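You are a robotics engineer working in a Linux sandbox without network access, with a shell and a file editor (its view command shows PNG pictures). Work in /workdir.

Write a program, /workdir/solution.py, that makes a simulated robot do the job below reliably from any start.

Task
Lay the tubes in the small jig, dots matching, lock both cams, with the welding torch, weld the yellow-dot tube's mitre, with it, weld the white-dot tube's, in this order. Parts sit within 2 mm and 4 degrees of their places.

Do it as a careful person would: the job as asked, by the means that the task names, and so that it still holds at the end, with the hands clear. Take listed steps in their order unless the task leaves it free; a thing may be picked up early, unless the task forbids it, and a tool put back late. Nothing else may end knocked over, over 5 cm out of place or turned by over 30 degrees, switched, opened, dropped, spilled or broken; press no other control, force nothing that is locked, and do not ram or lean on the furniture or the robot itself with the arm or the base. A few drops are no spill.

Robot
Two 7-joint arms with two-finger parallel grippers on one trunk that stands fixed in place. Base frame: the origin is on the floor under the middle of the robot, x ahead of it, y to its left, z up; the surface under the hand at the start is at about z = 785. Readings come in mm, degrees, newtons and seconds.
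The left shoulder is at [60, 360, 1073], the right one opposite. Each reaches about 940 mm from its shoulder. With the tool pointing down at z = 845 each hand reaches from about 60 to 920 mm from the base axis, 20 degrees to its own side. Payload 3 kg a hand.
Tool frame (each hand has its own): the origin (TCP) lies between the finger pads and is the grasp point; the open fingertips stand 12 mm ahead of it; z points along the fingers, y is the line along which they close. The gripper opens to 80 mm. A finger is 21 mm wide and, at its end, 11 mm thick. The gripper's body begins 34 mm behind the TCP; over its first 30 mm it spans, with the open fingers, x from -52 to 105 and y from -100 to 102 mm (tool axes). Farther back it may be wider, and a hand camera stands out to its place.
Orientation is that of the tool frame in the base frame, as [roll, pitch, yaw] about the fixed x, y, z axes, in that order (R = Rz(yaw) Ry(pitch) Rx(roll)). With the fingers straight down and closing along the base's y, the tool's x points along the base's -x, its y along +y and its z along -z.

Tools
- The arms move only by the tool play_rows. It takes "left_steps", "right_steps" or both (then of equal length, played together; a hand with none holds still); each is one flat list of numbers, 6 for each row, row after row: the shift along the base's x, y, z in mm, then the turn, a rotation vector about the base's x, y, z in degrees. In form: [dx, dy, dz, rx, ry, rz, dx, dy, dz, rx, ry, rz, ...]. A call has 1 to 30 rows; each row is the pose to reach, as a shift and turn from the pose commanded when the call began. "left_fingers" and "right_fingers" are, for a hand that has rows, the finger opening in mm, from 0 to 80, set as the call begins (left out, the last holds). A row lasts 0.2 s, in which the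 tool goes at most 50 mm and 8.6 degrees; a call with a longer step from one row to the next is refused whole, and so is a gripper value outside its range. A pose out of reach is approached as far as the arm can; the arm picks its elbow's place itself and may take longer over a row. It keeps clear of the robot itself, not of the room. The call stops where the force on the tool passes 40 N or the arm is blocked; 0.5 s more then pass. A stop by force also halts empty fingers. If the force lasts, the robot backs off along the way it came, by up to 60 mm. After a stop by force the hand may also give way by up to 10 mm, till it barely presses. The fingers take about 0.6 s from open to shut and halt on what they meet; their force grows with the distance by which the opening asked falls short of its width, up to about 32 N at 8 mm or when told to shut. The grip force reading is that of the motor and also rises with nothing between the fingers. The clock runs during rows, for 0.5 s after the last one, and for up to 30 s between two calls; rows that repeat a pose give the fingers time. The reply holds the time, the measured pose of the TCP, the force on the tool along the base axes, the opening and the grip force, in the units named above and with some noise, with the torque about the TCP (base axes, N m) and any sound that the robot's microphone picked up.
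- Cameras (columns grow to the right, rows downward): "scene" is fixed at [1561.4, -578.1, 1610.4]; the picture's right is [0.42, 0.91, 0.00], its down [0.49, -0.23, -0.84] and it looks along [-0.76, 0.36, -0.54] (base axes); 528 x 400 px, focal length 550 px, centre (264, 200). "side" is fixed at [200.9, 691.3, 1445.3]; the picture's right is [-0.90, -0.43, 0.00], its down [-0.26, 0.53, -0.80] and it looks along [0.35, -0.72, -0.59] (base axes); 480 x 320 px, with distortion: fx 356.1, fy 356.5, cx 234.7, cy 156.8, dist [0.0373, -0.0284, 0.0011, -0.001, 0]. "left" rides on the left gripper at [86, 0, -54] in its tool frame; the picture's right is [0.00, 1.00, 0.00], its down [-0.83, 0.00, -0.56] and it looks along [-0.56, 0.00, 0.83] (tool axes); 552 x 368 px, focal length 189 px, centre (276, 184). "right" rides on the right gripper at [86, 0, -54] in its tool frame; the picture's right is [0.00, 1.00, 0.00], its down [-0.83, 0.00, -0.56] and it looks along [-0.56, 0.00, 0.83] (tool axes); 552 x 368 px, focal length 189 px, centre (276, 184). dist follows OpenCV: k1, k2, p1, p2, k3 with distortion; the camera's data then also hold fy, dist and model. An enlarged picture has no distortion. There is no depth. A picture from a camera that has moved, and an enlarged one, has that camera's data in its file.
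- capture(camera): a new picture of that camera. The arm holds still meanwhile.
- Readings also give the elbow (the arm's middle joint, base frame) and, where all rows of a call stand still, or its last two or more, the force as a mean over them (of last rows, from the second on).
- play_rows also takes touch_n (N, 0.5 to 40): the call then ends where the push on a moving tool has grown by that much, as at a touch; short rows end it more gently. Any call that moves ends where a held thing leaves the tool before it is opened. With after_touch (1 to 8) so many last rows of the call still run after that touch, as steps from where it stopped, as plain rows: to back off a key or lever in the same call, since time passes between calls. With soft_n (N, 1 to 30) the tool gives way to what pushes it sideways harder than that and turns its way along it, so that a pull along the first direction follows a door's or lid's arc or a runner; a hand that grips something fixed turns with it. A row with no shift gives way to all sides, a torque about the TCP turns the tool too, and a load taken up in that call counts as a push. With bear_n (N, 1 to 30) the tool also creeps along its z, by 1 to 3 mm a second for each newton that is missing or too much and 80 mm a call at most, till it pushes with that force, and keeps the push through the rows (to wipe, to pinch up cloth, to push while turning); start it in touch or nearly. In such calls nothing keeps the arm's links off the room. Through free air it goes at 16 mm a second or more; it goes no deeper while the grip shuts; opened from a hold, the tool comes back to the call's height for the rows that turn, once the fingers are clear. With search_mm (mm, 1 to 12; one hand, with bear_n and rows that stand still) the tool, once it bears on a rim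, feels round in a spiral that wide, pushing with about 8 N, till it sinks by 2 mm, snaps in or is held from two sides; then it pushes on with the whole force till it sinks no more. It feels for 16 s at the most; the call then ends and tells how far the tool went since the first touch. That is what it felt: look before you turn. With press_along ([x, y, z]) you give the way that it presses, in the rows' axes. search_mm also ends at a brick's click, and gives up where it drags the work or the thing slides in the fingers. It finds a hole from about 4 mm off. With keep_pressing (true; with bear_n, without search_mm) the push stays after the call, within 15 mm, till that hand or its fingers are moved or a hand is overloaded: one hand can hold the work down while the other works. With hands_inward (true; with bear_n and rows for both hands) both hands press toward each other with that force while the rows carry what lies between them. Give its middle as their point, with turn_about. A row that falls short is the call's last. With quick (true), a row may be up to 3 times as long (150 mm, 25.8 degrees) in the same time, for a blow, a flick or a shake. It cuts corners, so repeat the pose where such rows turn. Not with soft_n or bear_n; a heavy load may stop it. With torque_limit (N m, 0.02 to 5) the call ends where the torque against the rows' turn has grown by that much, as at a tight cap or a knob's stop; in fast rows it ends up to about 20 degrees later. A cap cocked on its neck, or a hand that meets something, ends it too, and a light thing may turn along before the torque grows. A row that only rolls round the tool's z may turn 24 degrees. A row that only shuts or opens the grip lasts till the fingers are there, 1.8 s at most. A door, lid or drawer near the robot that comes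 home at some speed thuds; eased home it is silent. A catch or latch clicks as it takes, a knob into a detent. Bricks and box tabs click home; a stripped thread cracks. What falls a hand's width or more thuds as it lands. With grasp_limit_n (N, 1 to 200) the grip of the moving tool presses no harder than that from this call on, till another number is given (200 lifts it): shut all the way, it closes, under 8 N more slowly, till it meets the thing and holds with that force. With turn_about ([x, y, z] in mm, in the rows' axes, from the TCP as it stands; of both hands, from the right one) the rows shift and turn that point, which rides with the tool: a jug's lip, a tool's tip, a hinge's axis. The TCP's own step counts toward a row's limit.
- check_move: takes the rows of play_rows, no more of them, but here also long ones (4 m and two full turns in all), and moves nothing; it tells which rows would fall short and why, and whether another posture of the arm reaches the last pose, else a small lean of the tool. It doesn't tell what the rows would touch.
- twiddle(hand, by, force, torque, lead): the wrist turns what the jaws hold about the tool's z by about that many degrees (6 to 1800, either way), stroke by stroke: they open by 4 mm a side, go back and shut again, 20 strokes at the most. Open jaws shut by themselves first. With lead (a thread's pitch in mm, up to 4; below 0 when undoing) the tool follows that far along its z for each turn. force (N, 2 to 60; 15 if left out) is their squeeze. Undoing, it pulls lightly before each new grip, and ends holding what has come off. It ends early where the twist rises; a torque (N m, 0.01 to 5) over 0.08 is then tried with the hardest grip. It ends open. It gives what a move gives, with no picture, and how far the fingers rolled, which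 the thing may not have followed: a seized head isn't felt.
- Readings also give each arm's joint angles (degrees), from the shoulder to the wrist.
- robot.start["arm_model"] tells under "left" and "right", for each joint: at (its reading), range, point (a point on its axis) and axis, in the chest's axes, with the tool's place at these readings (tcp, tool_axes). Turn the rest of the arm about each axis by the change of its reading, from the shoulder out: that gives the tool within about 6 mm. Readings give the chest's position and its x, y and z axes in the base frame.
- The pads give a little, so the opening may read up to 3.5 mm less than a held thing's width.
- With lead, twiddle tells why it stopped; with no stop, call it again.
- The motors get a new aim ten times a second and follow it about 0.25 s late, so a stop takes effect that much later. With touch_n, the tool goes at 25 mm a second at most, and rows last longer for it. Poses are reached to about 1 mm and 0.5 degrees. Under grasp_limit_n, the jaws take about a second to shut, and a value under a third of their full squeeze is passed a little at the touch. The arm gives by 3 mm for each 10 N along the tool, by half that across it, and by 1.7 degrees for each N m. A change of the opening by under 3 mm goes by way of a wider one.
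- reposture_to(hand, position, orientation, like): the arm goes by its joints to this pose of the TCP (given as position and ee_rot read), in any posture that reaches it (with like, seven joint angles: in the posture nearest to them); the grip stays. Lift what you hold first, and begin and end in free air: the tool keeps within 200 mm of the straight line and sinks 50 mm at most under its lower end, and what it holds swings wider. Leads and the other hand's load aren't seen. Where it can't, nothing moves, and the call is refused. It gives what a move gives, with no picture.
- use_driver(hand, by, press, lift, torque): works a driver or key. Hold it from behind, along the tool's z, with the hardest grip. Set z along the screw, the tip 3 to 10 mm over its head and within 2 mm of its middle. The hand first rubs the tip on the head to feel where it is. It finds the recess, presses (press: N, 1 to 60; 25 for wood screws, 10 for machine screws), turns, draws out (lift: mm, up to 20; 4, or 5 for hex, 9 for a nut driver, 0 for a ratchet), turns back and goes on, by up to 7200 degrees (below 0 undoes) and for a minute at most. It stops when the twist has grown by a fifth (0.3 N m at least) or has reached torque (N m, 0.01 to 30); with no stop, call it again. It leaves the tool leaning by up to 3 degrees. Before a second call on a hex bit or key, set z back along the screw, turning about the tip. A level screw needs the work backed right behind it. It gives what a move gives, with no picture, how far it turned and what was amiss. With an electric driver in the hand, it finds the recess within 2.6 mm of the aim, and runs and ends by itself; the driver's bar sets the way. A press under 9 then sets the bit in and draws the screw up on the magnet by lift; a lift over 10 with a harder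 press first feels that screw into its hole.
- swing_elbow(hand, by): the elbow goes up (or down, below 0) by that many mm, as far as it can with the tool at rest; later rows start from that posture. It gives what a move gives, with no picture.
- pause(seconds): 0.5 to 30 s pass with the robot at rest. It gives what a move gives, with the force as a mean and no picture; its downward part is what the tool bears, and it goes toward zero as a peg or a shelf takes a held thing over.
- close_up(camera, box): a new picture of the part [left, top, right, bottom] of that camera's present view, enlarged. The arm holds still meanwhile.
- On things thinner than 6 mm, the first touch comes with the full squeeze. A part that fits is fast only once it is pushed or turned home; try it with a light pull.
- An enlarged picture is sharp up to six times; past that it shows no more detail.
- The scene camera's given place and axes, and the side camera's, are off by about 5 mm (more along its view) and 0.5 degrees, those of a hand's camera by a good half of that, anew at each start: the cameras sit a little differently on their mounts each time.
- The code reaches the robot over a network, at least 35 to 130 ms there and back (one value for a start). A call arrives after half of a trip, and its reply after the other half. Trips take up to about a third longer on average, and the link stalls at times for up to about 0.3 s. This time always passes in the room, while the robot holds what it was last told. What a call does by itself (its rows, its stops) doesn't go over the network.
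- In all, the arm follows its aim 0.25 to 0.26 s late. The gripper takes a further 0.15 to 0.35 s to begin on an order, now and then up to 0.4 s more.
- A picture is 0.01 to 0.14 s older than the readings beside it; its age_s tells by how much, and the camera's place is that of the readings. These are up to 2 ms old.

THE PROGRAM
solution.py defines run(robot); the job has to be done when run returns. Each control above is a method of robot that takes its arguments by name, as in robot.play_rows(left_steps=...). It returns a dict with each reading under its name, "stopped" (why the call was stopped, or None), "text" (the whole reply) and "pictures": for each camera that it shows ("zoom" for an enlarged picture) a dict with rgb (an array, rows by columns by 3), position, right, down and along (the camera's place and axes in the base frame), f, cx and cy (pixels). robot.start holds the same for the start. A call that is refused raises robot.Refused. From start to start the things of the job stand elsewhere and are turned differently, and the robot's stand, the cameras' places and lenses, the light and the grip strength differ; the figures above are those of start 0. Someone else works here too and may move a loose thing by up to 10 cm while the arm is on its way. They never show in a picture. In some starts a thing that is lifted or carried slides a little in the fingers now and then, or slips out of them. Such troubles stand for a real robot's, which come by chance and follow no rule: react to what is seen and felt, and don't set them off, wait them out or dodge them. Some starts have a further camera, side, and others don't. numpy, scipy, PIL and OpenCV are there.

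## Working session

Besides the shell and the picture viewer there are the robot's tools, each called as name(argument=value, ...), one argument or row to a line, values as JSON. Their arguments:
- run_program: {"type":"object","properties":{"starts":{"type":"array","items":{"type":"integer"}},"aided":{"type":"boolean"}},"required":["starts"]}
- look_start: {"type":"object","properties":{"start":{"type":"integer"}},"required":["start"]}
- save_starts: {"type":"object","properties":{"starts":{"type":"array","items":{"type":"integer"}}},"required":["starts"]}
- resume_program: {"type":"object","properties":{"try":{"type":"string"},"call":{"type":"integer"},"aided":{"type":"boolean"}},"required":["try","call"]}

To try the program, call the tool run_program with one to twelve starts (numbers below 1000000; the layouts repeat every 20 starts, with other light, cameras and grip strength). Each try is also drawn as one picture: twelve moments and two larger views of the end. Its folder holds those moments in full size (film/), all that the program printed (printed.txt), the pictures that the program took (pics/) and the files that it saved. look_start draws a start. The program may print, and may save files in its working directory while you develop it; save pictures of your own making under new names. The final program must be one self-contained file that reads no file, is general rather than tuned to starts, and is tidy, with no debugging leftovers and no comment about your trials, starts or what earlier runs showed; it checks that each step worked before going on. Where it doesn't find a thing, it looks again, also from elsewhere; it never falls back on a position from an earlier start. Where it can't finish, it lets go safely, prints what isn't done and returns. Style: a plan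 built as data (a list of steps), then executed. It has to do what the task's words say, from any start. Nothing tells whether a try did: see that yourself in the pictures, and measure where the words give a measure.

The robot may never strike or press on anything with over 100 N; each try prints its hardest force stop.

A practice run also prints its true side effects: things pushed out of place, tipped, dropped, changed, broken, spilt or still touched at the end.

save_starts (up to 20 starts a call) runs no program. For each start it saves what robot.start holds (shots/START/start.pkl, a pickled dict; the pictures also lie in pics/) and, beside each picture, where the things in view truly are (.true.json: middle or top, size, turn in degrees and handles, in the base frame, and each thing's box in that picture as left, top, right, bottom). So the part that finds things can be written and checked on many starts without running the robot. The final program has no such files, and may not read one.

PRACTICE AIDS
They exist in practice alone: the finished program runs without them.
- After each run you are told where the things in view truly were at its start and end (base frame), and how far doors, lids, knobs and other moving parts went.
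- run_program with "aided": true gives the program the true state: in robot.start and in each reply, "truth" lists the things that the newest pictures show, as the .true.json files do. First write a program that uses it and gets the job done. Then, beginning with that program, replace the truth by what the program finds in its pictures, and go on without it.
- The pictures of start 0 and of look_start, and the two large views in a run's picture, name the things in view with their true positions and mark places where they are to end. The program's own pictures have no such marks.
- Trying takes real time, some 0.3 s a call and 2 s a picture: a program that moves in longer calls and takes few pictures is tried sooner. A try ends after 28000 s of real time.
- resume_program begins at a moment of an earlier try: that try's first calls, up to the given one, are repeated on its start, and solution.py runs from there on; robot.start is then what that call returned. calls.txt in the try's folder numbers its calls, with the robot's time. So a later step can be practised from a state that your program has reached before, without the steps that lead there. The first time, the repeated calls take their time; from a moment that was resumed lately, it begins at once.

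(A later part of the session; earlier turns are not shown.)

```bash
cd /workdir && cat src/h_job.py
```

```text
# ---------------------------------------------------------------- the job

ATTEMPTS = 5
PART_OPENING = 35.0
CARRY_HEIGHT = 52.0
TORCH_GRIP = Pose([8.0, 0.0, 1.5], rotation(z=180))
TRIGGER_OPENING = 70.0
# Left tool pose in the torch's frame with one finger 3 mm off the trigger; it pushes along its -y.
TRIGGER_REST = Pose([-14.0, 30.0, 2.0], rotation(z=-10) @ DOWN) @ Pose([8.0, -32.0, 0.0])
TRIGGER_READY, TRIGGER_PRESSED, TRIGGER_RELEASED = 5.5, 10.0, 4.5
WELD_STEP = 5.0 * 0.2
TIP_HEIGHT = 1.5
SEAM_LENGTH = SECTION * np.sqrt(2)
SEAM_MARGIN = 1.8
# A call is too short for a whole seam, and the arc must not burn between calls.
STRETCHES = [(SEAM_MARGIN, SEAM_LENGTH / 2), (SEAM_LENGTH / 2, SEAM_LENGTH - SEAM_MARGIN)]


def torch_turn(heading, pitch, roll):
    """Orientation of the torch: tail to `heading`, raised by `pitch`, trigger rolled under by `roll`."""
    return rotation(z=heading) @ rotation(y=-pitch) @ rotation(x=180 + roll)


class Job:
    def __init__(self, robot):
        self.rig = Rig(robot)
        self.left, self.right = self.rig.left, self.rig.right
        self.jig = None
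        self.cable_on_jig = False
        self.places = {}
        self.torch_home = None
        self.torch_in_hand = None
        self.screw_in_hand = None
        self.trigger_depth = TRIGGER_PRESSED

    # ------------------------------------------------------------ finding the jig

    def park(self, hand):
        hand.travel(Pose([540.0, 440.0 * hand.sign, CLEAR_Z + 150], DOWN))

    def find_jig(self):
        self.park(self.left)
        for x, y, yaw in [(560, -120, 20), (640, 40, 50), (450, -40, 0), (600, -320, -20)]:
            view = self.right.look(np.array([x, y, TABLE_Z]), 400, yaw, 12, radius=280)
            self.jig = search_jig(view, (x, y), 300, 300)
            if self.jig is not None:
                break
        else:
            raise Setback('the jig was not found')
        views = self.calibrate(self.right, [(210, 0, 35), (200, -50, 20), (190, 110, 20)])
        self.cable_on_jig = np.mean([cable_across(view, self.jig) for view in views]) > 0.5

    def calibrate(self, hand, viewpoints):
        """Measure the hand's camera and the jig together, with more pictures while they disagree."""
        middle, pictures = self.jig @ [0, 45, 0], []
        for extra_turn in (0, 25, -25):
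            for distance, yaw, slant in viewpoints:
                pictures.append(hand.look(middle, distance, hand.azimuth(middle) + yaw + extra_turn, slant).picture)
            result = calibrate(pictures, self.jig)
            if result is not None:
                hand.mount, self.jig = result
                return [View(picture, hand.mount) for picture in pictures]
        raise Setback("the jig's dots could not be measured")

    def clear_jig(self):
        """Get the right arm out of the way, and with it the torch's cable if that lies on the jig."""
        if self.cable_on_jig:
            self.take_torch()
            self.hold_torch_aside()
        else:
            self.park(self.right)

    def measure_jig(self):
        self.calibrate(self.left, [(200, 60, 22), (220, 0, 45), (190, -55, 25), (190, -125, 20)])

    # ------------------------------------------------------------ laying the parts

    def find_part(self, part):
        if part not in self.places:
            middle = self.jig @ [-20, 390, 15]
            views = [self.left.look(middle, 370, yaw, slant, radius=240)
                     for yaw, slant in [(-160, 25), (-90, 30), (20, 22)]]
            for other in (BAR, YELLOW, WHITE):
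                pose, quality = search_part(views, other, middle, 220, 260)
                if quality > 0.42:
                    self.places[other] = pose
        return self.places.pop(part, None)

    def choose_grip(self, part, pose):
        """Tool pose in the part's frame; it leans toward the shoulder where the seat is far off."""
        def grip(side, lean):
            along = 0.0 if part is BAR else -8.0 - lean
            return Pose([along, 0.0, 11.5], rotation(y=-lean) @ rotation(z=side) @ DOWN)

        seat = self.jig @ part.seat
        side = min((0, 180) if part is BAR else (0,), key=lambda side: max(
            abs(self.left.wrist_roll(place @ grip(side, 0)) + 45) for place in (pose, seat)))
        lean = next((lean for lean in range(0, 15, 2) if self.left.spare_reach(seat @ grip(side, lean)) > 20), 15)
        return grip(side, lean)

    def pick_part(self, part, pose):
        """Take hold of a part after a last look at it; returns the grip, or None if it isn't held."""
        hand, grip = self.left, self.choose_grip(part, pose)
        hand.untwist()
        above = (pose @ grip).raised(32)
        if not hand.travel(above, fingers=PART_OPENING):
            if not (hand.straighten(above.raised(120)) and hand.move(above)):
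                return None
        view = hand.picture()
        dot = dot_centre(view, part.colour, pose @ DOT_IN_PART, 6.0)
        if dot is None:
            return None
        pose, quality = fit([Edges(view, 1.2)], part.shape, Pose(dot - DOT_IN_PART, pose.R), (0.3, 0.3, 0, 0, 0, 1.5))
        if quality < 0.3:
            return None
        hand.move((pose @ grip).raised(20), exact=True)
        if hand.feel_toward(pose @ grip, 8, step=5) > 3:
            return None
        hand.set_fingers(0)
        if abs(hand.gap - SECTION) > 3:
            hand.set_fingers(PART_OPENING)
            return None
        return pose.inverse @ hand.pose

    def holds_part(self):
        return abs(self.left.gap - SECTION) < 3

    def look_at_grip(self, part, grip):
        """The grip as the camera sees it now."""
        view = self.left.picture()
        pose = self.left.pose @ grip.inverse
        pose, _ = fit([Edges(view, 4.0)], part.shape, pose, (4, 0, 2, 0, 3, 0), grip.p)
        pose, quality = fit([Edges(view, 1.2)], part.shape, pose, (1, 0.3, 0.7, 0.3, 1, 0.2), grip.p)
        return pose.inverse @ self.left.pose

    def seat_part(self, part, grip):
        """Carry the held part to its slot and lower it in; False if it didn't go down."""
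        hand, seat = self.left, self.jig @ part.seat
        back = self.jig.R[:, 1]
        lead, slack = (2.5, 2.5) if part is BAR else (5.0, 1.5)
        over = (seat @ grip).shifted(lead * back).raised(CARRY_HEIGHT)
        hand.move(hand.pose.at_height(over.p[2]), over, speed=35)
        for shift in (0.0, -1.2, 1.2):
            if not self.holds_part():
                return False
            grip = self.look_at_grip(part, grip)
            down = (seat @ grip).shifted((slack + shift) * back)
            near = down.shifted((lead - slack) * back)
            if hand.move(near.raised(35), near.raised(20), down.raised(20), speed=10, exact=True, touch_n=10):
                if hand.feel_toward(down.raised(-2), 10) < 4:
                    if part is BAR:
                        hand.feel_toward(hand.pose.shifted(-(slack + shift + 1.5) * back).raised(0.5), 4, step=1.5)
                    return True
            hand.move(over, speed=15)
        return False

    def is_seated(self, part, view):
        dot = dot_centre(view, part.colour, self.jig @ part.seat @ DOT_IN_PART)
        if dot is None:
            return False
        x, y, _ = self.jig.inverse @ dot - part.seat @ DOT_IN_PART
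        return abs(x) < 2.0 and -2.0 < y < (2.0 if part is BAR else 4.0)

    def lay(self, part):
        for _ in range(ATTEMPTS):
            pose = self.find_part(part)
            grip = pose and self.pick_part(part, pose)
            if not grip:
                continue
            if not self.seat_part(part, grip) and self.holds_part():
                self.left.move(self.left.pose.at_height(CLEAR_Z), (pose @ grip).at_height(CLEAR_Z), (pose @ grip).raised(20))
                self.left.feel_toward((pose @ grip).raised(-3), 6)
            self.left.set_fingers(PART_OPENING)
            self.left.move(self.left.pose.raised(35), speed=15)
            if self.is_seated(part, self.left.picture()):
                return
        raise Setback(f'the {part.name} could not be seated')

    # ------------------------------------------------------------ locking the cams

    def lock(self, cam):
        hand = self.left

        def grip(angle):
            return self.jig @ cam.knob(angle) @ Pose([0, 0, 3.5], rotation(z=90 - 90 * cam.side) @ DOWN)

        def seen_angle():
            return cam_angle(hand.picture(), self.jig, cam)[0]

        hand.untwist()
        hand.travel(grip(0).at_height(CLEAR_Z), fingers=30)
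        for _ in range(3):
            angle = max(seen_angle(), 0.0)
            if angle > 84:
                return
            hand.move(grip(angle).raised(25), exact=True)
            if hand.feel_toward(grip(angle), 8, step=5) < 3:
                hand.set_fingers(0)
                if 14 < hand.gap < 21:
                    hand.follow([grip(a) for a in np.linspace(angle, 91.5, 29)] + [grip(91.5)])
                hand.set_fingers(30)
            hand.move(hand.pose.at_height(CLEAR_Z), speed=25)
        if seen_angle() <= 84:
            raise Setback(f'the {cam.colour} cam did not lock')

    def check_parts(self):
        view = self.left.look(self.jig @ [0, 40, SECTION], 170, -90, 45)
        for part in (BAR, YELLOW, WHITE):
            if not self.is_seated(part, view):
                raise Setback(f'the {part.name} is off its place')

    # ------------------------------------------------------------ handling the torch

    def find_torch(self):
        middle = self.jig @ [-30, -230, 15]
        for yaw, slant in [(20, 8), (80, 15), (-40, 15)]:
            view = self.right.look(middle, 400, yaw, slant, radius=290)
            pose, quality = search_torch([view], middle, 220, 240)
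            if quality > 0.42:
                return pose
        return None

    def holds_torch(self):
        return self.torch_in_hand is not None and abs(self.right.gap - 2 * HANDLE_RADIUS + 2.5) < 4

    def pick_torch(self):
        hand = self.right
        self.torch_in_hand = self.screw_in_hand = None
        self.park(self.left)
        pose = self.find_torch()
        if pose is None:
            return
        pose = Pose(pose.p, torch_turn(pose.yaw, 0, 0))
        hand.travel((pose @ TORCH_GRIP).raised(55), fingers=60)
        view = hand.picture()
        pose, _ = fit([Edges(view, 3.0)], HANDLE, pose, (4, 3, 0, 0, 0, 2))
        pose, quality = fit([Edges(view, 1.5)], HANDLE, pose, (2, 1, 0, 0, 0, 0.5))
        if quality < 0.4:
            return
        hand.move((pose @ TORCH_GRIP).raised(35))
        if hand.feel_toward(pose @ TORCH_GRIP, 10, step=5) < 4:
            hand.set_fingers(0)
            self.torch_in_hand = TORCH_GRIP.inverse
        if self.holds_torch():
            self.torch_home = self.torch_home or pose
            hand.move(*self.lifting_path(pose), speed=22, turn=6)
        if not self.holds_torch():
            hand.set_fingers(60)

    def lifting_path(self, rest):
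        """Tool poses that raise the torch and only then stand it up, so that its cable unwinds."""
        place, heading = (rest @ TORCH_GRIP).p, rest.yaw
        stages = [(50, heading, 5, 0), (130, heading, 10, 0), (200, heading, 14, 40),
                  (250, heading - 5, 22, 80), (350, self.jig.yaw + 12, 52, 90)]
        return [Pose(place + [0, 0, rise], torch_turn(*angles) @ TORCH_GRIP.R) for rise, *angles in stages]

    def torch_is_steady(self):
        """Follow the torch in the fingers by the screw on its handle; False if it has really slid."""
        view, tool = self.right.picture(), self.right.pose.inverse
        before, seen = self.screw_in_hand, find_screw(view)
        self.screw_in_hand = seen = None if seen is None else tool @ seen
        if seen is None:
            return False
        if before is not None:
            eye = tool @ view.pose.p
            ray = unit(seen - eye)
            swung = eye - ray * (ray @ eye + np.sqrt(max((ray @ eye) ** 2 - eye @ eye + before @ before, 0)))
            if norm(swung - before) < 1.2 and norm(swung - seen) < 1.5:
                creep = Rotation.from_rotvec(np.cross(unit(before), unit(swung))).as_matrix()
                self.torch_in_hand, self.screw_in_hand = Pose(R=creep) @ self.torch_in_hand, swung
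                return True
        along, _, aside = TORCH_GRIP.inverse @ SCREW
        slide = np.sqrt(seen[0] ** 2 + seen[2] ** 2 - aside ** 2) - along
        twist = bearing([along + slide, aside]) - bearing(seen[[0, 2]])
        self.torch_in_hand = Pose(R=rotation(y=twist)) @ TORCH_GRIP.inverse.shifted([slide, 0, 0])
        return False

    def take_torch(self):
        """Have the torch upright in the right hand; it is gripped anew if it fell or sits badly."""
        for _ in range(ATTEMPTS):
            if not self.holds_torch():
                self.pick_torch()
            if self.holds_torch():
                self.torch_is_steady()
                if self.screw_in_hand is not None and all(np.less(self.torch_in_hand.gap_to(TORCH_GRIP.inverse), (15, 17))):
                    return
                self.put_torch_back()
        raise Setback('the torch could not be held properly')

    @property
    def tip(self):
        return self.right.pose @ self.torch_in_hand @ WIRE_TIP

    def torch_at(self, tip, turn):
        """Tool pose that puts the wire's tip at a point."""
        return Pose(tip, turn) @ Pose(-WIRE_TIP) @ self.torch_in_hand.inverse

    def hold_torch_aside(self):
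        turn = torch_turn(self.jig.yaw + 12, 52, 90)
        self.right.move(self.torch_at(self.jig @ [-60, -200, 90], turn), speed=25, turn=5)

    def put_torch_back(self):
        hand, down = self.right, self.torch_home @ TORCH_GRIP
        self.park(self.left)
        hand.move(*self.lifting_path(self.torch_home)[:0:-1], down.raised(90), speed=22, turn=6)
        hand.feel_toward(down.raised(-2), 15, step=5)
        hand.set_fingers(60)
        self.torch_in_hand = None
        hand.move(hand.pose.raised(100), speed=25)

    def withdraw(self):
        self.park(self.left)
        self.park(self.right)

    # ------------------------------------------------------------ welding

    def seam_point(self, part, along, height=TIP_HEIGHT):
        """A point over the top of a tube's mitre, `along` mm from the frame's outer corner."""
        inward = along / np.sqrt(2)
        return self.jig @ [np.sign(part.seat.p[0]) * (80 - inward), inward - 12.5, SECTION + height]

    def welding_turn(self, part):
        """The most upright stance of the torch with which both hands reach the whole seam."""
        def spare(turn):
            torches = [Pose(self.seam_point(part, along), turn) @ Pose(-WIRE_TIP) for along in (-5, SEAM_LENGTH)]
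            return min(min(self.right.spare_reach(torch @ self.torch_in_hand.inverse),
                           self.left.spare_reach(torch @ TRIGGER_REST)) for torch in torches)

        turns = [torch_turn(self.jig.yaw + heading, pitch, 90) for pitch in range(52, 70, 4) for heading in (12, 8, 16)]
        return next((turn for turn in turns if spare(turn) > 20), max(turns, key=spare))

    def aim_torch(self, part):
        """Hold the torch over a seam, measure where its tip is and lower it; False if that failed."""
        for _ in range(3):
            station = self.torch_at(self.seam_point(part, SEAM_LENGTH / 2, 40), self.welding_turn(part))
            if not self.right.move(station, speed=25, turn=5) or not self.holds_torch():
                return False
            if self.torch_is_steady():
                break
        if self.screw_in_hand is None or not self.measure_tip():
            return False
        turn = (self.right.pose @ self.torch_in_hand).R
        return self.right.move(self.torch_at(self.seam_point(part, 0), turn), speed=10, touch_n=5)

    def measure_tip(self):
        """Refine how the torch sits in the right hand from two side views by the left camera."""
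        middle, views = self.right.pose @ self.torch_in_hand @ (WIRE_TIP - 45 * NOZZLE_AXIS), []
        self.left.untwist()
        for yaw in (10, -48):
            if views and not self.torch_is_steady():
                return False
            views.append(self.left.look(middle, 260, self.left.azimuth(middle) + yaw, 65, radius=75, above=25))
        torch = self.right.pose @ self.torch_in_hand
        for blur, shape, scale in [(6.0, SWAN_NECK, 1.0), (3.0, SWAN_NECK, 0.4), (1.5, NOZZLE, 0.15)]:
            torch, quality = fit([Edges(view, blur) for view in views], shape, torch,
                                 scale * np.array([2.5, 0, 0, 2, 1.5, 0.8]), TORCH_GRIP.p)
        print('tip quality', quality)
        if quality > 0.5:
            self.torch_in_hand = self.right.pose.inverse @ torch
        return quality > 0.5

    def trigger_pose(self, push):
        """Left tool pose with the trigger pushed; the right fingers centre the handle exactly."""
        held = self.torch_in_hand
        twist = np.degrees(np.arctan2(held.R[2, 0], -held.R[0, 0]))
        torch = Pose(held.p * [1, 0, 1], rotation(y=twist) @ rotation(z=180))
        return self.right.pose @ torch @ TRIGGER_REST @ Pose([0, -push, 0])

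    def reach_trigger(self):
        """Lay a left finger on the trigger and take up its free travel."""
        hand, rest = self.left, self.trigger_pose(0)
        return (hand.move(rest @ Pose([0, 0, -130]), rest @ Pose([0, 0, -50]), speed=35, fingers=TRIGGER_OPENING)
                and hand.feel_toward(rest, 5, step=5) < 3
                and hand.move(self.trigger_pose(TRIGGER_READY), speed=3))

    def guide_torch(self, shifts, pushes):
        """Shift both hands together, row by row, with the trigger pushed as listed."""
        return self.rig.play({self.right: [self.right.pose.shifted(shift) for shift in shifts],
                              self.left: [self.trigger_pose(push).shifted(shift) for push, shift in zip(pushes, shifts)]})

    def line_up(self, part, along):
        """Bring the tip to a spot of the seam, arriving in the direction of travel as the joints stick a little."""
        spot = self.seam_point(part, along)
        run_up = spot - self.seam_point(part, along - 5)
        for tolerance in (0.8, 0.9, 1.0, 1.2, 1.5):
            if not self.torch_is_steady():
                return False
            miss = spot - self.tip
            if norm(miss * [1, 1, 0.4]) < tolerance:
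                return True
            self.guide_torch([miss - run_up * share for share in (0.5, 1, 0.8, 0.6, 0.4, 0.2, 0)], [TRIGGER_READY] * 7)
        return False

    def weld_run(self, part, start, end):
        """One pull of the trigger along a stretch of a seam; True if the switch clicked."""
        if not self.line_up(part, start):
            return False
        spots = np.linspace(start, end, round((end - start) / WELD_STEP) + 1)
        spots = np.r_[[start] * int(start < 3), spots, [end] * (1 + int(end > SEAM_LENGTH - 3))]
        self.guide_torch([self.seam_point(part, spot) - self.seam_point(part, start) for spot in spots],
                         [self.trigger_depth] * (len(spots) - 1) + [TRIGGER_RELEASED])
        clicked = 'click' in self.rig.readings['text']
        if not clicked:
            self.trigger_depth += 0.8
        return clicked and norm(self.tip - self.seam_point(part, end)) < 5

    def leave_seam(self):
        """Take the finger off the trigger and the two hands apart."""
        self.left.move(*(self.left.pose @ Pose([0, TRIGGER_RELEASED, back]) for back in (0, -150)), speed=25)
        self.right.move(self.right.pose.raised(30), self.right.pose.shifted([0, -90, 50]), speed=20)

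    def flaws(self, part):
        middle = self.seam_point(part, SEAM_LENGTH / 2, 0)
        self.left.look(middle, 220, -90, 42, radius=30)
        self.left.move(self.left.pose.shifted([0, 150, 50]))
        return []

    def weld(self, part):
        stretches = list(STRETCHES)
        for _ in range(ATTEMPTS):
            self.take_torch()
            if self.aim_torch(part) and self.reach_trigger():
                while stretches and self.weld_run(part, *stretches[0]):
                    stretches.pop(0)
            self.leave_seam()
            stretches = stretches or self.flaws(part)
            if not stretches:
                return
        raise Setback(f"the {part.name}'s mitre could not be welded")


PLAN = [
    ('find the jig', Job.find_jig),
    ('clear the way to the jig', Job.clear_jig),
    ('measure the jig', Job.measure_jig),
    ('lay the red-dot bar', Job.lay, BAR),
    ('lay the yellow-dot tube', Job.lay, YELLOW),
    ('lay the white-dot tube', Job.lay, WHITE),
    ('lock the yellow cam', Job.lock, YELLOW_CAM),
    ('lock the white cam', Job.lock, WHITE_CAM),
    ('check the parts', Job.check_parts),
    ('take the torch', Job.take_torch),
    ("weld the yellow-dot tube's mitre", Job.weld, YELLOW),
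    ("weld the white-dot tube's mitre", Job.weld, WHITE),
    ('put the torch back', Job.put_torch_back),
    ('take the hands clear', Job.withdraw),
]


def run(robot):
    job = Job(robot)
    for number, (title, action, *arguments) in enumerate(PLAN):
        try:
            action(job, *arguments)
        except (Setback, robot.Refused) as reason:
            print(f'Stopped: {reason}. Not done: ' + '; '.join(step[0] for step in PLAN[number:]) + '.')
            return
    print('The job is done.')
```

```bash
cd /workdir && cat src/b_dots.py src/c_shapes.py src/d_parts.py
```

```text
def plane_grid(centre, half_x, half_y, step):
    """Points of a level patch; rows run along x and columns along y."""
    xs = np.arange(-half_x, half_x + step / 2, step)
    ys = np.arange(-half_y, half_y + step / 2, step)
    return np.stack(np.meshgrid(xs, ys, [0.0], indexing='ij'), -1)[:, :, 0] + centre


def tint(rgb, colour):
    """How strongly each pixel has the colour of a paint dot."""
    r, g, b = np.moveaxis(rgb.astype(np.float32), -1, 0)
    if colour == 'red':
        return r - np.maximum(g, b)
    if colour == 'yellow':
        return np.minimum(r, g) - b
    return 2 * np.minimum(np.minimum(r, g), b) - np.maximum(np.maximum(r, g), b)


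DOT_RADIUS = 7.0
DOT_CONTRAST = 45.0


def dot_map(view, colour, grid, step):
    """From 0 to 1: how much each place of a level grid stands out from all sides like a dot."""
    patch = tint(view.sample(view.rgb, grid), colour)
    ring = np.radians(np.arange(0, 360, 45))

    def around(radius):
        shifts = np.c_[np.cos(ring), np.sin(ring)] * radius / step
        return [cv2.warpAffine(patch, np.float32([[1, 0, dx], [0, 1, dy]]), patch.shape[::-1],
                               borderValue=255) for dx, dy in shifts]

    patch = cv2.GaussianBlur(patch, (0, 0), 1.0 / step)
    inner, outer = np.sort(around(DOT_RADIUS - 3), 0), np.sort(around(DOT_RADIUS + 3), 0)
    return np.clip((inner[1] - outer[-2]) / DOT_CONTRAST, 0, 1)


def dot_centre(view, colour, guess, reach=8.0):
    """Middle of a whole, round dot near `guess`, at that height; None if there is none."""
    step = 0.5
    grid = plane_grid(guess, reach + 12, reach + 12, step)
    strength = cv2.GaussianBlur(dot_map(view, colour, grid, step), (0, 0), 1.5 / step)
    strength[np.linalg.norm(grid - guess, axis=-1) > reach] = 0
    peak = np.unravel_index(strength.argmax(), strength.shape)
    if strength[peak] < 0.15:
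        return None
    centre, angles = grid[peak], np.radians(np.arange(0, 360, 10))
    spokes = np.c_[np.cos(angles), np.sin(angles), 0 * angles]
    radii = np.arange(3.0, 11.01, 0.25)
    image = cv2.GaussianBlur(tint(view.rgb, colour), (0, 0), 0.6)
    for _ in range(3):
        profiles = view.sample(image, centre + spokes[:, None] * radii[:, None])
        fall = np.maximum(profiles[:, :-1] - profiles[:, 1:], 0) ** 3 + 1e-6
        rim = fall @ (radii[1:] - 0.125) / fall.sum(1)
        circle = least_squares(lambda c: spokes[:, :2] @ c[:2] + c[2] - rim, [0, 0, DOT_RADIUS],
                               loss='cauchy', f_scale=0.3)
        centre = centre + [*circle.x[:2], 0]
    round_enough = np.mean(np.abs(circle.fun) < 0.6) > 0.8 and abs(circle.x[2] - DOT_RADIUS) < 1.0
    return centre if round_enough else None


# ---------------------------------------------------------------- the jig

# The jig's frame: the origin is the inner red dot on the plate's top, y points to the cams.
TABLE_Z = 785.0
PLATE_THICKNESS = 10.0
PAINT = 0.6
JIG_DOTS = [('red', (0.0, 0.0, PAINT)), ('red', (0.0, -22.6, PAINT)),
            ('yellow', (-67.9, 76.0, PAINT)), ('yellow', (-91.6, 68.0, PAINT)),
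            ('white', (67.9, 76.0, PAINT)), ('white', (91.6, 68.0, PAINT))]


def search_jig(view, centre, half_x, half_y):
    """Rough pose of the jig, from the pattern of its six dots; None if it isn't seen."""
    step = 2.0
    grid = plane_grid([centre[0], centre[1], TABLE_Z + PLATE_THICKNESS], half_x, half_y, step)
    maps = {colour: cv2.GaussianBlur(cv2.dilate(dot_map(view, colour, grid, step), None), (0, 0), 1)
            for colour in ('red', 'yellow', 'white')}
    best, found = 2.4, None
    for yaw in np.arange(-30, 31, 1.5):
        votes = 0
        for colour, place in JIG_DOTS:
            dx, dy, _ = rotation(z=yaw) @ place / step
            votes = votes + cv2.warpAffine(maps[colour], np.float32([[1, 0, -dy], [0, 1, -dx]]),
                                           grid.shape[1::-1])
        if votes.max() > best:
            best = votes.max()
            found = Pose(grid[np.unravel_index(votes.argmax(), votes.shape)], rotation(z=yaw))
    return found


def calibrate(pictures, jig):
    """Fit a hand camera's mount and the jig's pose to the dots in several pictures.

    Returns (mount, jig), or None if too few dots were seen or they disagree."""
    def unpack(x):
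        return x[:7], Pose(x[7:10], rotation(z=x[10]))

    def misfit(x, sightings):
        mount, pose = unpack(x)
        views = [View(picture, mount) for picture in pictures]
        errors = [(views[i].project(pose @ place) - pixel) / 0.25 for i, place, pixel in sightings]
        expected = np.r_[mount / [3, 3, 4, 0.4, 0.4, 0.4, 0.5], (x[9] - TABLE_Z - PLATE_THICKNESS) / 2]
        return np.concatenate(errors + [expected])

    x = np.r_[np.zeros(7), jig.p, jig.yaw]
    for reach in (12.0, 4.0):
        mount, jig = unpack(x)
        sightings = []
        for i, picture in enumerate(pictures):
            view = View(picture, mount)
            for colour, place in JIG_DOTS:
                seen = dot_centre(view, colour, jig @ place, reach)
                if seen is not None:
                    sightings.append((i, place, view.project(seen)))
        if len(sightings) < 3 * len(pictures):
            return None
        fit = least_squares(misfit, x, args=(sightings,), loss='soft_l1')
        x = fit.x
    DBG.update(n=len(sightings), fun=fit.fun, s=sightings)
    return unpack(x) if np.median(np.abs(fit.fun)) < 2.0 else None
DBG={}


# ---------------------------------------------------------------- shapes and their outlines

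class Prism:
    """A convex outline, listed anticlockwise, raised to a height; the origin is its middle."""

    def __init__(self, corners, height, dot=False):
        corners = np.array(corners, float)
        spans = np.roll(corners, -1, 0) - corners
        sides = np.c_[unit(spans[:, ::-1] * [1, -1]), np.zeros(len(spans))]
        up = np.array([0.0, 0.0, 1.0])
        edges = []
        for i, (corner, span) in enumerate(zip(corners, spans)):
            start, span = np.r_[corner, height / 2], np.r_[span, 0.0]
            edges += [(start, span, sides[i], up), (start - height * up, span, sides[i], -up),
                      (start, -height * up, sides[i], sides[i - 1])]
        rows = []
        for start, span, face, other in edges:
            count = int(min(norm(span) / 2.5, 24))
            rows += [(start + span * (k + 1) / (count + 1), unit(span), face, other) for k in range(count)]
        for angle in range(0, 360, 15) if dot else ():
            spoke, tangent, _ = rotation(z=angle).T
            rows.append((DOT_RADIUS * spoke + (height / 2 + PAINT) * up, tangent, up, up))
        self.points, self.tangents, self.faces, self.others = np.moveaxis(np.array(rows), 1, 0)

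    def outline(self, eye):
        """Points and directions of the edges that show from `eye`."""
        sight = unit(eye - self.points)
        shown = np.maximum((sight * self.faces).sum(1), (sight * self.others).sum(1)) > 0.05
        return self.points[shown], self.tangents[shown]


class Edges:
    """The edges in a view, for telling how well a shape at some pose lies on them."""

    def __init__(self, view, blur):
        self.view = view
        shade = cv2.GaussianBlur(np.log(view.rgb.astype(np.float32) + 25), (0, 0), blur)
        gx, gy = (cv2.Sobel(shade, -1, *order, scale=blur / 8) for order in ((1, 0), (0, 1)))
        self.tensor = np.dstack([(gx * gx).mean(2), (gx * gy).mean(2), (gy * gy).mean(2)])

    def strengths(self, points, tangents):
        """From 0 to 1: how clear an edge runs through each point in the given direction."""
        tx, ty = np.moveaxis(unit(self.view.project(points + tangents) - self.view.project(points)), -1, 0)
        xx, xy, yy = np.moveaxis(self.view.sample(self.tensor, points), -1, 0)
        along = xx * tx * tx + 2 * xy * tx * ty + yy * ty * ty
        across = np.sqrt(np.maximum(xx + yy - 5 * along, 0))
        return across / (across + 0.04)



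def matches(edges, shape, pose, moves):
    """How well the shape lies on the edges after each move (shift and turn in its own frame)."""
    turns = pose.R @ Rotation.from_rotvec(moves[:, 3:], degrees=True).as_matrix()
    turns, places = turns.transpose(0, 2, 1), (pose @ moves[:, :3])[:, None]
    total = 0.0
    for one in edges:
        points, tangents = shape.outline(pose.inverse @ one.view.pose.p)
        total = total + one.strengths(points @ turns + places, tangents @ turns).mean(1)
    return total / len(edges)


def match(edges, shape, pose):
    return float(matches(edges, shape, pose, np.zeros((1, 6)))[0])


def fit(edges, shape, pose, spread, about=(0.0, 0.0, 0.0), rounds=10, count=160):
    """The best pose near `pose`, and its match, by a narrowing random search.

    `spread` gives the likely shifts and turns in the shape's frame; the turns go round `about`."""
    rng = np.random.default_rng(0)
    root, about = np.diag(np.array(spread, float)), np.array(about)
    for _ in range(rounds):
        tries = rng.normal(size=(count, len(root))) @ root * (np.arange(count) > 0)[:, None]
        moves = tries.copy()
        moves[:, :3] += about - Rotation.from_rotvec(tries[:, 3:], degrees=True).apply(about)
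        best = np.argsort(-matches(edges, shape, pose, moves))[:count // 10]
        pose = pose @ Pose(moves[best[0], :3], rotation(*moves[best[0], 3:]))
        root = np.linalg.qr(np.vstack([0.35 * root, 0.8 * (tries[best] - tries[best[0]]) / np.sqrt(len(best))]))[1]
    return pose, match(edges, shape, pose)


# ---------------------------------------------------------------- the three parts

SECTION = 25.0


class Part:
    """A mitred square tube: x runs along it, z out of its dotted face; `seat` is in the jig's frame."""

    def __init__(self, name, colour, corners, seat):
        self.name, self.colour, self.seat = name, colour, seat
        self.shape = Prism(corners, SECTION, dot=True)


BAR = Part('red-dot bar', 'red', [(-80, -12.5), (80, -12.5), (55, 12.5), (-55, 12.5)],
           Pose([0, 0, 12.5]))
YELLOW = Part('yellow-dot tube', 'yellow', [(-70, -12.5), (70, -12.5), (45, 12.5), (-70, 12.5)],
              Pose([-67.5, 57.5, 12.5], rotation(z=-90)))
WHITE = Part('white-dot tube', 'white', [(-70, -12.5), (45, -12.5), (70, 12.5), (-70, 12.5)],
             Pose([67.5, 57.5, 12.5], rotation(z=-90)))
DOT_IN_PART = np.array([0.0, 0.0, SECTION / 2 + PAINT])


def peaks(strength, count, spacing):
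    """Indices of the highest separate peaks of a map."""
    tops = np.argwhere((strength == cv2.dilate(strength, np.ones((spacing, spacing)))) & (strength > 0))
    return sorted(map(tuple, tops), key=lambda index: -strength[index])[:count]


def search_part(views, part, centre, half_x, half_y):
    """Pose and match of a part that lies on the table with its dot up."""
    step = 2.0
    grid = plane_grid([centre[0], centre[1], TABLE_Z + SECTION + PAINT], half_x, half_y, step)
    dots = cv2.GaussianBlur(sum(dot_map(view, part.colour, grid, step) for view in views), (0, 0), 1.5)
    edges = [Edges(view, 1.2) for view in views]
    found = []
    for index in peaks(dots, 4, 9):
        turns = [Pose(grid[index] - DOT_IN_PART, rotation(z=yaw)) for yaw in range(0, 360, 3)]
        rough = max(turns, key=lambda pose: match(edges, part.shape, pose))
        for pose in (rough, rough @ Pose(R=rotation(z=180))):
            found.append(fit(edges, part.shape, pose, (1.5, 1.5, 0, 0, 0, 1.5), rounds=6, count=80))
    DBG['found']=found
    return max(found, key=lambda item: item[1], default=(None, 0.0))
```

```bash
cd /workdir && cat src/e_torch.py src/f_jig.py; cat build.sh hook.py res.py x1.py rep.py
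```

```text
# ---------------------------------------------------------------- the torch

class Rods:
    """Round bodies, each a chain of (x, y, radius) in the plane z = 0, with rims that show as edges."""

    def __init__(self, chains, rims=(), spacing=3.0):
        rows = []
        for chain in chains:
            for start, end in zip(np.array(chain[:-1]), np.array(chain[1:])):
                length = norm(end[:2] - start[:2])
                count = max(1, round(length / spacing))
                rows += [np.r_[start + (end - start) * (k + 0.5) / count, (end - start) / length]
                         for k in range(count)]
        x, y, self.radii, dx, dy, self.tapers = np.array(rows).T
        self.centres, self.axes = np.c_[x, y, 0 * x], np.c_[dx, dy, 0 * x]
        rows = []
        for (x, y, radius), facing in rims:
            axis = np.r_[facing, 0.0]
            for angle in range(0, 360, 20):
                spoke = rotation(*(unit(axis) * angle))[:, 2]
                rows.append(([x, y, 0] + radius * spoke, np.cross(unit(axis), spoke), spoke, axis))
        self.rims = np.moveaxis(np.array(rows), 1, 0)

    def outline(self, eye):
        """Points and directions of the silhouette and the rims as they show from `eye`."""
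        sight = eye - self.centres
        side = np.cross(self.axes, sight)
        offside = np.linalg.norm(side, axis=1, keepdims=True)
        toward = np.cross(side, self.axes) / offside
        lean = np.clip((self.radii + self.tapers * (sight * self.axes).sum(1))[:, None] / offside, -1, 1)
        normals = [lean * toward + sign * np.sqrt(1 - lean ** 2) * side / offside for sign in (1, -1)]
        points, tangents, spokes, ends = self.rims
        sight = unit(eye - points)
        shown = np.maximum((sight * spokes).sum(1), (sight * ends).sum(1)) > 0.1
        return (np.vstack([self.centres + n * self.radii[:, None] for n in normals] + [points[shown]]),
                np.vstack([self.axes + n * self.tapers[:, None] for n in normals] + [tangents[shown]]))


# The torch's frame: the origin is the handle's middle, x points to the cable, y to the trigger.
BEND = 50.0
NOZZLE_AXIS = rotation(z=-BEND) @ [-1.0, 0.0, 0.0]
WIRE_TIP = np.array([-254.6, 84.7, 0.0])
HANDLE_RADIUS = 18.5
SCREW = np.array([-59.7, 0.0, -HANDLE_RADIUS])
SCREW_RADIUS = 2.3


def on_nozzle(behind_tip, radius):
    return (*(WIRE_TIP - behind_tip * NOZZLE_AXIS)[:2], radius)


HANDLE_RODS = [[(-85, 0, 10.5), (-76, 0, 16), (-45, 0, 18), (-25, 0, 16.3), (45, 0, 16.6), (62, 0, 18)],
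               [(-62, 26, 4.3), (-16, 26, 4.3)], [(-97, 0, 9.3), (-85, 0, 9.3)]]
HANDLE_RIMS = [((-97, 0, 9.3), (-1, 0)), ((-85, 0, 9.5), (1e-3, 0)), ((-14, 26, 3.5), (1, 0))]
NECK_ROD = ([(-98, 0, 6.8)]
            + [(-166 - 38 * np.sin(a), 38 - 38 * np.cos(a), 6.8) for a in np.radians(np.arange(0, 51, 10))]
            + [on_nozzle(70, 6.8)])
NOZZLE_ROD = [on_nozzle(63, 9.5), on_nozzle(26.8, 9.5), on_nozzle(10.8, 7)]
NOZZLE_RIMS = [(on_nozzle(10.8, 7), NOZZLE_AXIS[:2]), (on_nozzle(64.3, 9.5), 1e-3 * NOZZLE_AXIS[:2])]
HANDLE = Rods(HANDLE_RODS, HANDLE_RIMS)
TORCH = Rods(HANDLE_RODS + [NECK_ROD, NOZZLE_ROD], HANDLE_RIMS + NOZZLE_RIMS)
SWAN_NECK = Rods([NECK_ROD[1:], NOZZLE_ROD], NOZZLE_RIMS)
NOZZLE = Rods([NOZZLE_ROD], NOZZLE_RIMS, spacing=1.5)
TRIGGER_MIDDLE = np.array([-40.0, 25.0, 0.0])


def search_torch(views, centre, half_x, half_y):
    """Pose and match of the torch lying on the table, found by way of its red trigger."""
    step = 2.0
    grid = plane_grid([centre[0], centre[1], TABLE_Z + HANDLE_RADIUS], half_x, half_y, step)
    red = sum(tint(view.sample(view.rgb, grid), 'red') for view in views)
    red = np.maximum(cv2.GaussianBlur(red, (0, 0), 1) - cv2.GaussianBlur(red, (0, 0), 6) - 8, 0)
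    coarse, fine = ([Edges(view, blur) for view in views] for blur in (1.8, 1.0))
    found = []
    for index in peaks(cv2.GaussianBlur(red, (0, 0), 6), 8, 15):
        turns = [Pose(grid[index], rotation(z=yaw) @ rotation(x=side)) @ Pose(-TRIGGER_MIDDLE)
                 for yaw in range(0, 360, 3) for side in (0, 180)]
        for pose in sorted(turns, key=lambda pose: -match(coarse, TORCH, pose))[:2]:
            found.append(fit(coarse, TORCH, pose, (7, 4, 0, 0, 0, 3), rounds=6))
    found = [fit(fine, TORCH, pose, (3, 1.5, 0, 2, 0.3, 1)) for pose, _ in sorted(found, key=lambda item: -item[1])[:3]]
    return max(found, key=lambda item: item[1], default=(None, 0.0))


def find_screw(view):
    """Where the bright screw head on the held torch's dark handle is, from its place and size; or None."""
    grey = view.rgb.mean(2).astype(np.float32)
    shade, found = np.log(grey + 10), []
    for radius in (6.5, 8, 10, 12.5, 15.5, 19):
        blobs = cv2.GaussianBlur(shade, (0, 0), 0.5 * radius) - cv2.GaussianBlur(shade, (0, 0), radius)
        for row, column in np.add(peaks(blobs[50:290, 230:322], 3, 15), [50, 230]):
            reach = int(1.7 * radius)
            dy, dx = np.mgrid[-reach:reach + 1, -reach:reach + 1]
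            patch, spread = grey[row + dy, column + dx], np.hypot(dx, dy) / radius
            ring = patch[(spread > 1.35) & (spread < 1.7)]
            dark, bright = np.median(ring), np.median(patch[spread < 0.7])
            cover = np.clip(2 * (patch - dark) / max(bright - dark, 1) - 0.5, 0, 1) * (spread < 1.5)
            if bright < 1.2 * np.percentile(ring, 95) + 5:
                continue
            offsets = np.c_[dx.ravel(), dy.ravel()]
            moments = np.cov(offsets.T, aweights=cover.ravel() + 1e-9, ddof=0)
            across, down = 2 * np.sqrt(np.diag(moments))
            if 0.75 < down / across < 1.3 and cover.sum() > 0.93 * np.pi * across * down:
                pixel = np.average(offsets, 0, cover.ravel()) + [column + 0.5, row + 0.5]
                ray = view.rays(pixel)
                depth = SCREW_RADIUS * view.f / across / (ray @ view.pose.R[:, 2])
                found.append((np.log(bright / (dark + 5)) - abs(np.log(across / radius)), view.pose.p + depth * ray))
    return max(found, key=lambda item: item[0], default=(0, None))[1]


# ---------------------------------------------------------------- cams and cable

class Cam:
    """A cam lever; its angle is 0 when open and 90 when locked."""

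    def __init__(self, colour, side):
        self.colour, self.side = colour, side

    def knob(self, angle):
        """Pose of the knob's middle in the jig's frame."""
        lever = Pose([67.5 * self.side, 147.5, 34.5], rotation(z=-angle * self.side))
        return lever @ Pose([-45.0 * self.side, 0, 0])


YELLOW_CAM, WHITE_CAM = Cam('yellow', -1), Cam('white', 1)
KNOB = Prism([rotation(z=angle)[:2, 0] * 9 for angle in range(0, 360, 45)], 19.0)


def cam_angle(view, jig, cam):
    """The lever's angle and how clearly its knob shows there."""
    angles, image = np.arange(-10.0, 105.0), tint(view.rgb, cam.colour)
    spokes = np.array([rotation(z=angle)[0] for angle in range(0, 360, 15)])
    tops = np.array([(jig @ cam.knob(angle)).p + [0, 0, 9.5] for angle in angles])[:, None]
    edges = Edges(view, 1.5)
    rim = edges.strengths(tops + 9 * spokes, np.cross(spokes, [0, 0, 1.0]) + 0 * tops).mean(1)
    paint = view.sample(image, tops + 6 * spokes).mean(1)
    clearness = rim * paint / max(paint.max(), 1.0)
    return angles[clearness.argmax()], clearness.max()


def cable_across(view, jig):
    """From 0 to 1: how clearly a long dark band of the cable's width lies over the jig's plate."""
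    shade = cv2.GaussianBlur(np.log(view.rgb.astype(np.float32).mean(2) + 10), (0, 0), 0.7)
    clearest = 0.0
    for yaw in range(0, 180, 5):
        grid = jig @ Pose([0, 85, 30], rotation(z=yaw)) @ plane_grid([0, 0, 0], 190, 190, 1.5)
        patch = cv2.blur(view.sample(shade, grid), (1, 7))
        rise = np.roll(patch, -1, 1) - np.roll(patch, 1, 1)
        sides = [cv2.dilate(np.roll(sign * rise, -5 * sign, 1), np.ones((1, 3))) for sign in (1, -1)]
        uneven = cv2.dilate(np.abs(np.roll(patch, -2, 0) - np.roll(patch, 2, 0)), np.ones((1, 5)))
        band = cv2.blur(np.clip((np.minimum(*sides) - 2 * uneven) / 0.15, 0, 1), (1, 50))
        local = jig.inverse @ grid
        on_plate = (np.abs(local[..., 0]) < 90) & (np.abs(local[..., 1] - 70) < 100)
        clearest = max(clearest, band[on_plate].max())
    return clearest
#!/bin/bash
cd /workdir; cat src/[a-h]_*.py > main.py; cat main.py hook.py "$@" > solution.py; python3 -c "import solution"


# ======== development hooks ========
import pickle as _pk, sys as _sys, functools as _ft, time as _time
np.set_printoptions(precision=2,suppress=True,linewidth=200)
_STATES=[]; _LOG=[]; _ST={'stack':[]}
def _w(*a):
    with open('log.txt','a') as f: f.write(' '*len(_ST['stack'])+' '.join(_fmt(x) for x in a)+'\n')
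def _fmt(x):
    if isinstance(x,Pose): return '<%s %s>'%(np.round(x.p,1),np.round(Rotation.from_matrix(x.R).as_euler('xyz',degrees=True),1))
    if isinstance(x,(tuple,list)): return '('+' '.join(_fmt(y) for y in x)+')'
    if isinstance(x,(float,np.floating)): return '%.2f'%x
    if isinstance(x,Part): return x.colour
    if isinstance(x,Cam): return x.colour+'cam'
    if isinstance(x,(View,Job,dict)): return '.'
    return str(x)
class _Spy:
    def __init__(s,r): s.r=r; s.start=dict(r.start); s.Refused=r.Refused; s.n=0; s.last=r.start
    def __getattr__(s,k):
        def f(**a):
            s.n+=1
            _STATES.append((s.n-1,_freeze(_ST['job'])))
            try: r=getattr(s.r,k)(**a)
            except s.r.Refused as e: _w('REFUSED',k,str(e)); raise
            if k in('capture','close_up'):
                P=r['pictures'][a['camera'] if k=='capture' else 'zoom']; job=_ST['job']
                _LOG.append(dict(tag='/'.join(_ST['stack']),n=s.n,hand=a['camera'],pic=P,truth=r.get('truth'),mount=getattr(job,a['camera']).mount,jig=job.jig and (job.jig.p,job.jig.R),
                    left=(job.left.pose.p,job.left.pose.R),right=(job.right.pose.p,job.right.pose.R),held=job.torch_in_hand and (job.torch_in_hand.p,job.torch_in_hand.R)))
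                _ST['T']={t['name']:t for t in r.get('truth') or []}
                _w('#%d pic %d'%(s.n,len(_LOG)-1),a['camera'])
            else:
                s.last=r
                ex=[l for l in r['text'].split('\n') if not any(l.startswith(q) for q in('clock','left_','right_','chest','left joints','right joints','stops so'))]
                if k!='pause' or ex:
                    hs=[h for h in('left','right') if h+'_steps' in a or a.get('hand')==h]
                    _w('#%d'%s.n,r['clock'],k[:4],*[(h[0],len(a.get(h+'_steps',[]))//6,r[h+'_position'],'F',r[h+'_wrist_force'],'gap',r[h+'_finger_gap'],'q',[int(x) for x in r[h+'_joint angles']]) for h in hs],'!!' if ex else '',*ex)
            return r
        return f
def _trace(f,name):
    @_ft.wraps(f)
    def g(*a,**k):
        lab=name+''.join(':'+x.colour for x in a if isinstance(x,(Part,Cam)))
        _w('>',lab); _ST['stack'].append(lab)
        try: r=f(*a,**k)
        finally: _ST['stack'].pop()
        ex=_ST['job'].torch_in_hand if 'steady' in name or 'tip' in name else None
        _w('<',lab,r,*(['tip in hand',ex@WIRE_TIP,ex] if ex else [])); return r
    return g
_SKIP={'welding_turn','guide_torch','tip','holds_part','holds_torch','torch_at','seam_point','trigger_pose','lifting_path','park'}
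_orig={}
for _k,_v in list(vars(Job).items()):
    if callable(_v) and not _k.startswith('_') and _k not in _SKIP: _orig[_v]=_trace(_v,_k); setattr(Job,_k,_orig[_v])
PLAN=[(t,_orig.get(f,f),*a) for t,f,*a in PLAN]
def _show(name):
    f=globals()[name]
    def g(*a,**k):
        r=f(*a,**k); _w('  =',name,r); return r
    globals()[name]=g
for _k in('search_jig','calibrate','cable_across','search_part','search_torch','cam_angle'): _show(_k)
_init=Job.__init__
def _init2(s,robot): _ST['job']=s; _init(s,robot)
Job.__init__=_init2
_run=run
def run(robot):
    t=_time.time()
    try: _run(_Spy(robot))
    finally: _pk.dump(dict(log=_LOG,states=_STATES),open('log.pkl','wb')); _w('real s',_time.time()-t)
def _thaw(v):
    if isinstance(v,tuple) and len(v)==2 and getattr(v[1],'shape',0)==(3,3): return Pose(*v)
    if isinstance(v,dict): return {{p.colour:p for p in (BAR,YELLOW,WHITE)}.get(k,k):_thaw(x) for k,x in v.items()}
    return v
def _fr(v):
    if isinstance(v,Pose): return (v.p,v.R)
    if isinstance(v,dict): return {getattr(k,'colour',k):_fr(x) for k,x in v.items()}
    return v
def _freeze(job):
    st={k:_fr(v) for k,v in vars(job).items() if k not in('rig','left','right')}
    st['mounts']={h:getattr(job,h).mount for h in('left','right')}; return st
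#!/usr/bin/env python3
"""res.py RUN CALL extra.py : build solution.py that restores the job's state at that call and runs dev(job)"""
import sys,pickle,subprocess,numpy as np
run,call,extra=sys.argv[1],int(sys.argv[2]),sys.argv[3]
D=pickle.load(open(f'/workdir/runs/{run}/log.pkl','rb'))
if 'states' in D:
    st=[s for n,s in D['states'] if n<=call][-1]
else:
    L=[e for e in D['log'] if e['n']<=call+2]
    st=dict(jig=L[-1]['jig'],torch_in_hand=L[-1]['held'],mounts={e['hand']:e['mount'] for e in L},torch_rest=(np.array([621.9,-248.5,803.5]),np.array([[.795,.606,0],[.606,-.795,0],[0,0,-1.]])))
open('/tmp/res_extra.py','w').write(f'''
_STATE=_pk.loads({pickle.dumps(st,0)!r})
def _resume(robot):
    job=Job(robot); robot.n={call}
    for k,v in _STATE.items():
        if k=='mounts':
            for h,m in v.items(): getattr(job,h).mount=m
        else: setattr(job,k,_thaw(v))
    dev(job)
_run=_resume
'''+open(extra).read())
subprocess.run(['/workdir/build.sh','/tmp/res_extra.py'])
def dev(job):
    rig,right,left=job.rig,job.right,job.left
    A=job.seam_point(YELLOW,0); u=unit(job.seam_point(YELLOW,10)-A); n=np.cross([0,0,1],u)
    def show(tag):
        p=right.pose@job.torch_in_hand@WIRE_TIP-A
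        print(tag,round(rig.readings['clock'],1),np.array([p@u,p@n,p[2]]),'tcp',right.pose.p,np.array(right.reading('joint angles')))
    def step(d,k=1,hold=0):
        rows=[float(x) for i in list(range(1,k+1))+[k]*hold for x in np.r_[np.array(d)*i/k,0,0,0]]
        rig.readings=rig.robot.play_rows(left_steps=rows,right_steps=rows)
    def pause(s): rig.readings=rig.robot.pause(seconds=s)
    show('start')
    for s in (.5,.5,1,2): pause(s); show('pause')
    for i in range(8): step(4*u,4); show('fwd')
    for s in (.5,1): pause(s); show('pause')
    step(-40*u,5); show('back')
    step(8*u,8); show('lead')
    pause(1); show('pause')
    step(16*u,16); show('fwd'); step(16*u,16); show('fwd')
    step(-40*u,5); show('back')
    step(8*u,8); show('lead')
    for k in (1,1,1,-1,-1,-1): step(k*n,1,1); show('side %d'%k)
import sys,re
from dev import *
pat=sys.argv[1]; ims=[]
for r in sorted(glob.glob('runs/'+pat)):
    if not glob.glob(r+'/log.pkl'): continue
    print('==',r)
    lines=open(r+'/log.txt').read().split('\n'); stack=[]; last=''
    for l in lines:
        t=l.strip()
        if t.startswith('>'): stack.append(t[2:])
        if t.startswith('#'): last=t.split()[0]
        if '!!' in t:
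            m=t.split('!!')[1].strip()
            if not (m=='heard: click' or 'as much as was asked' in m) or '-a' in sys.argv: print('  ',last,stack[-1],':',m[:150])
        if 'REFUSED' in t: print('  ',last,t[:200])
        if t.startswith('<'):
            stack.pop()
            if (' False' in t and 'holds' not in t and 'steady' not in t) or re.match(r'< (pick_part|find_part|find_torch)\S* None',t): print('  ',last,t[:60])
        if t.startswith('real'): print('  ',t)
    D=pickle.load(open(r+'/log.pkl','rb'))
    for e in D['log']:
        if 'flaws' in e['tag']:
            v=View(e['pic'],e['mount']); J=Pose(*e['jig']); sx=-1 if 'yellow' in e['tag'] else 1
            g=J@Pose([67.5*sx,0,26],rotation(z=90 if sx<0 else 180)@rotation(z=45))@plane_grid([0,0,0],13,27,.15)
            im=v.sample(v.rgb,g).copy(); cv2.putText(im,r.split('start')[1]+e['tag'][5],(2,16),0,.6,(0,255,0),2); ims.append(im)
if ims: sheet(ims,4,1)
```

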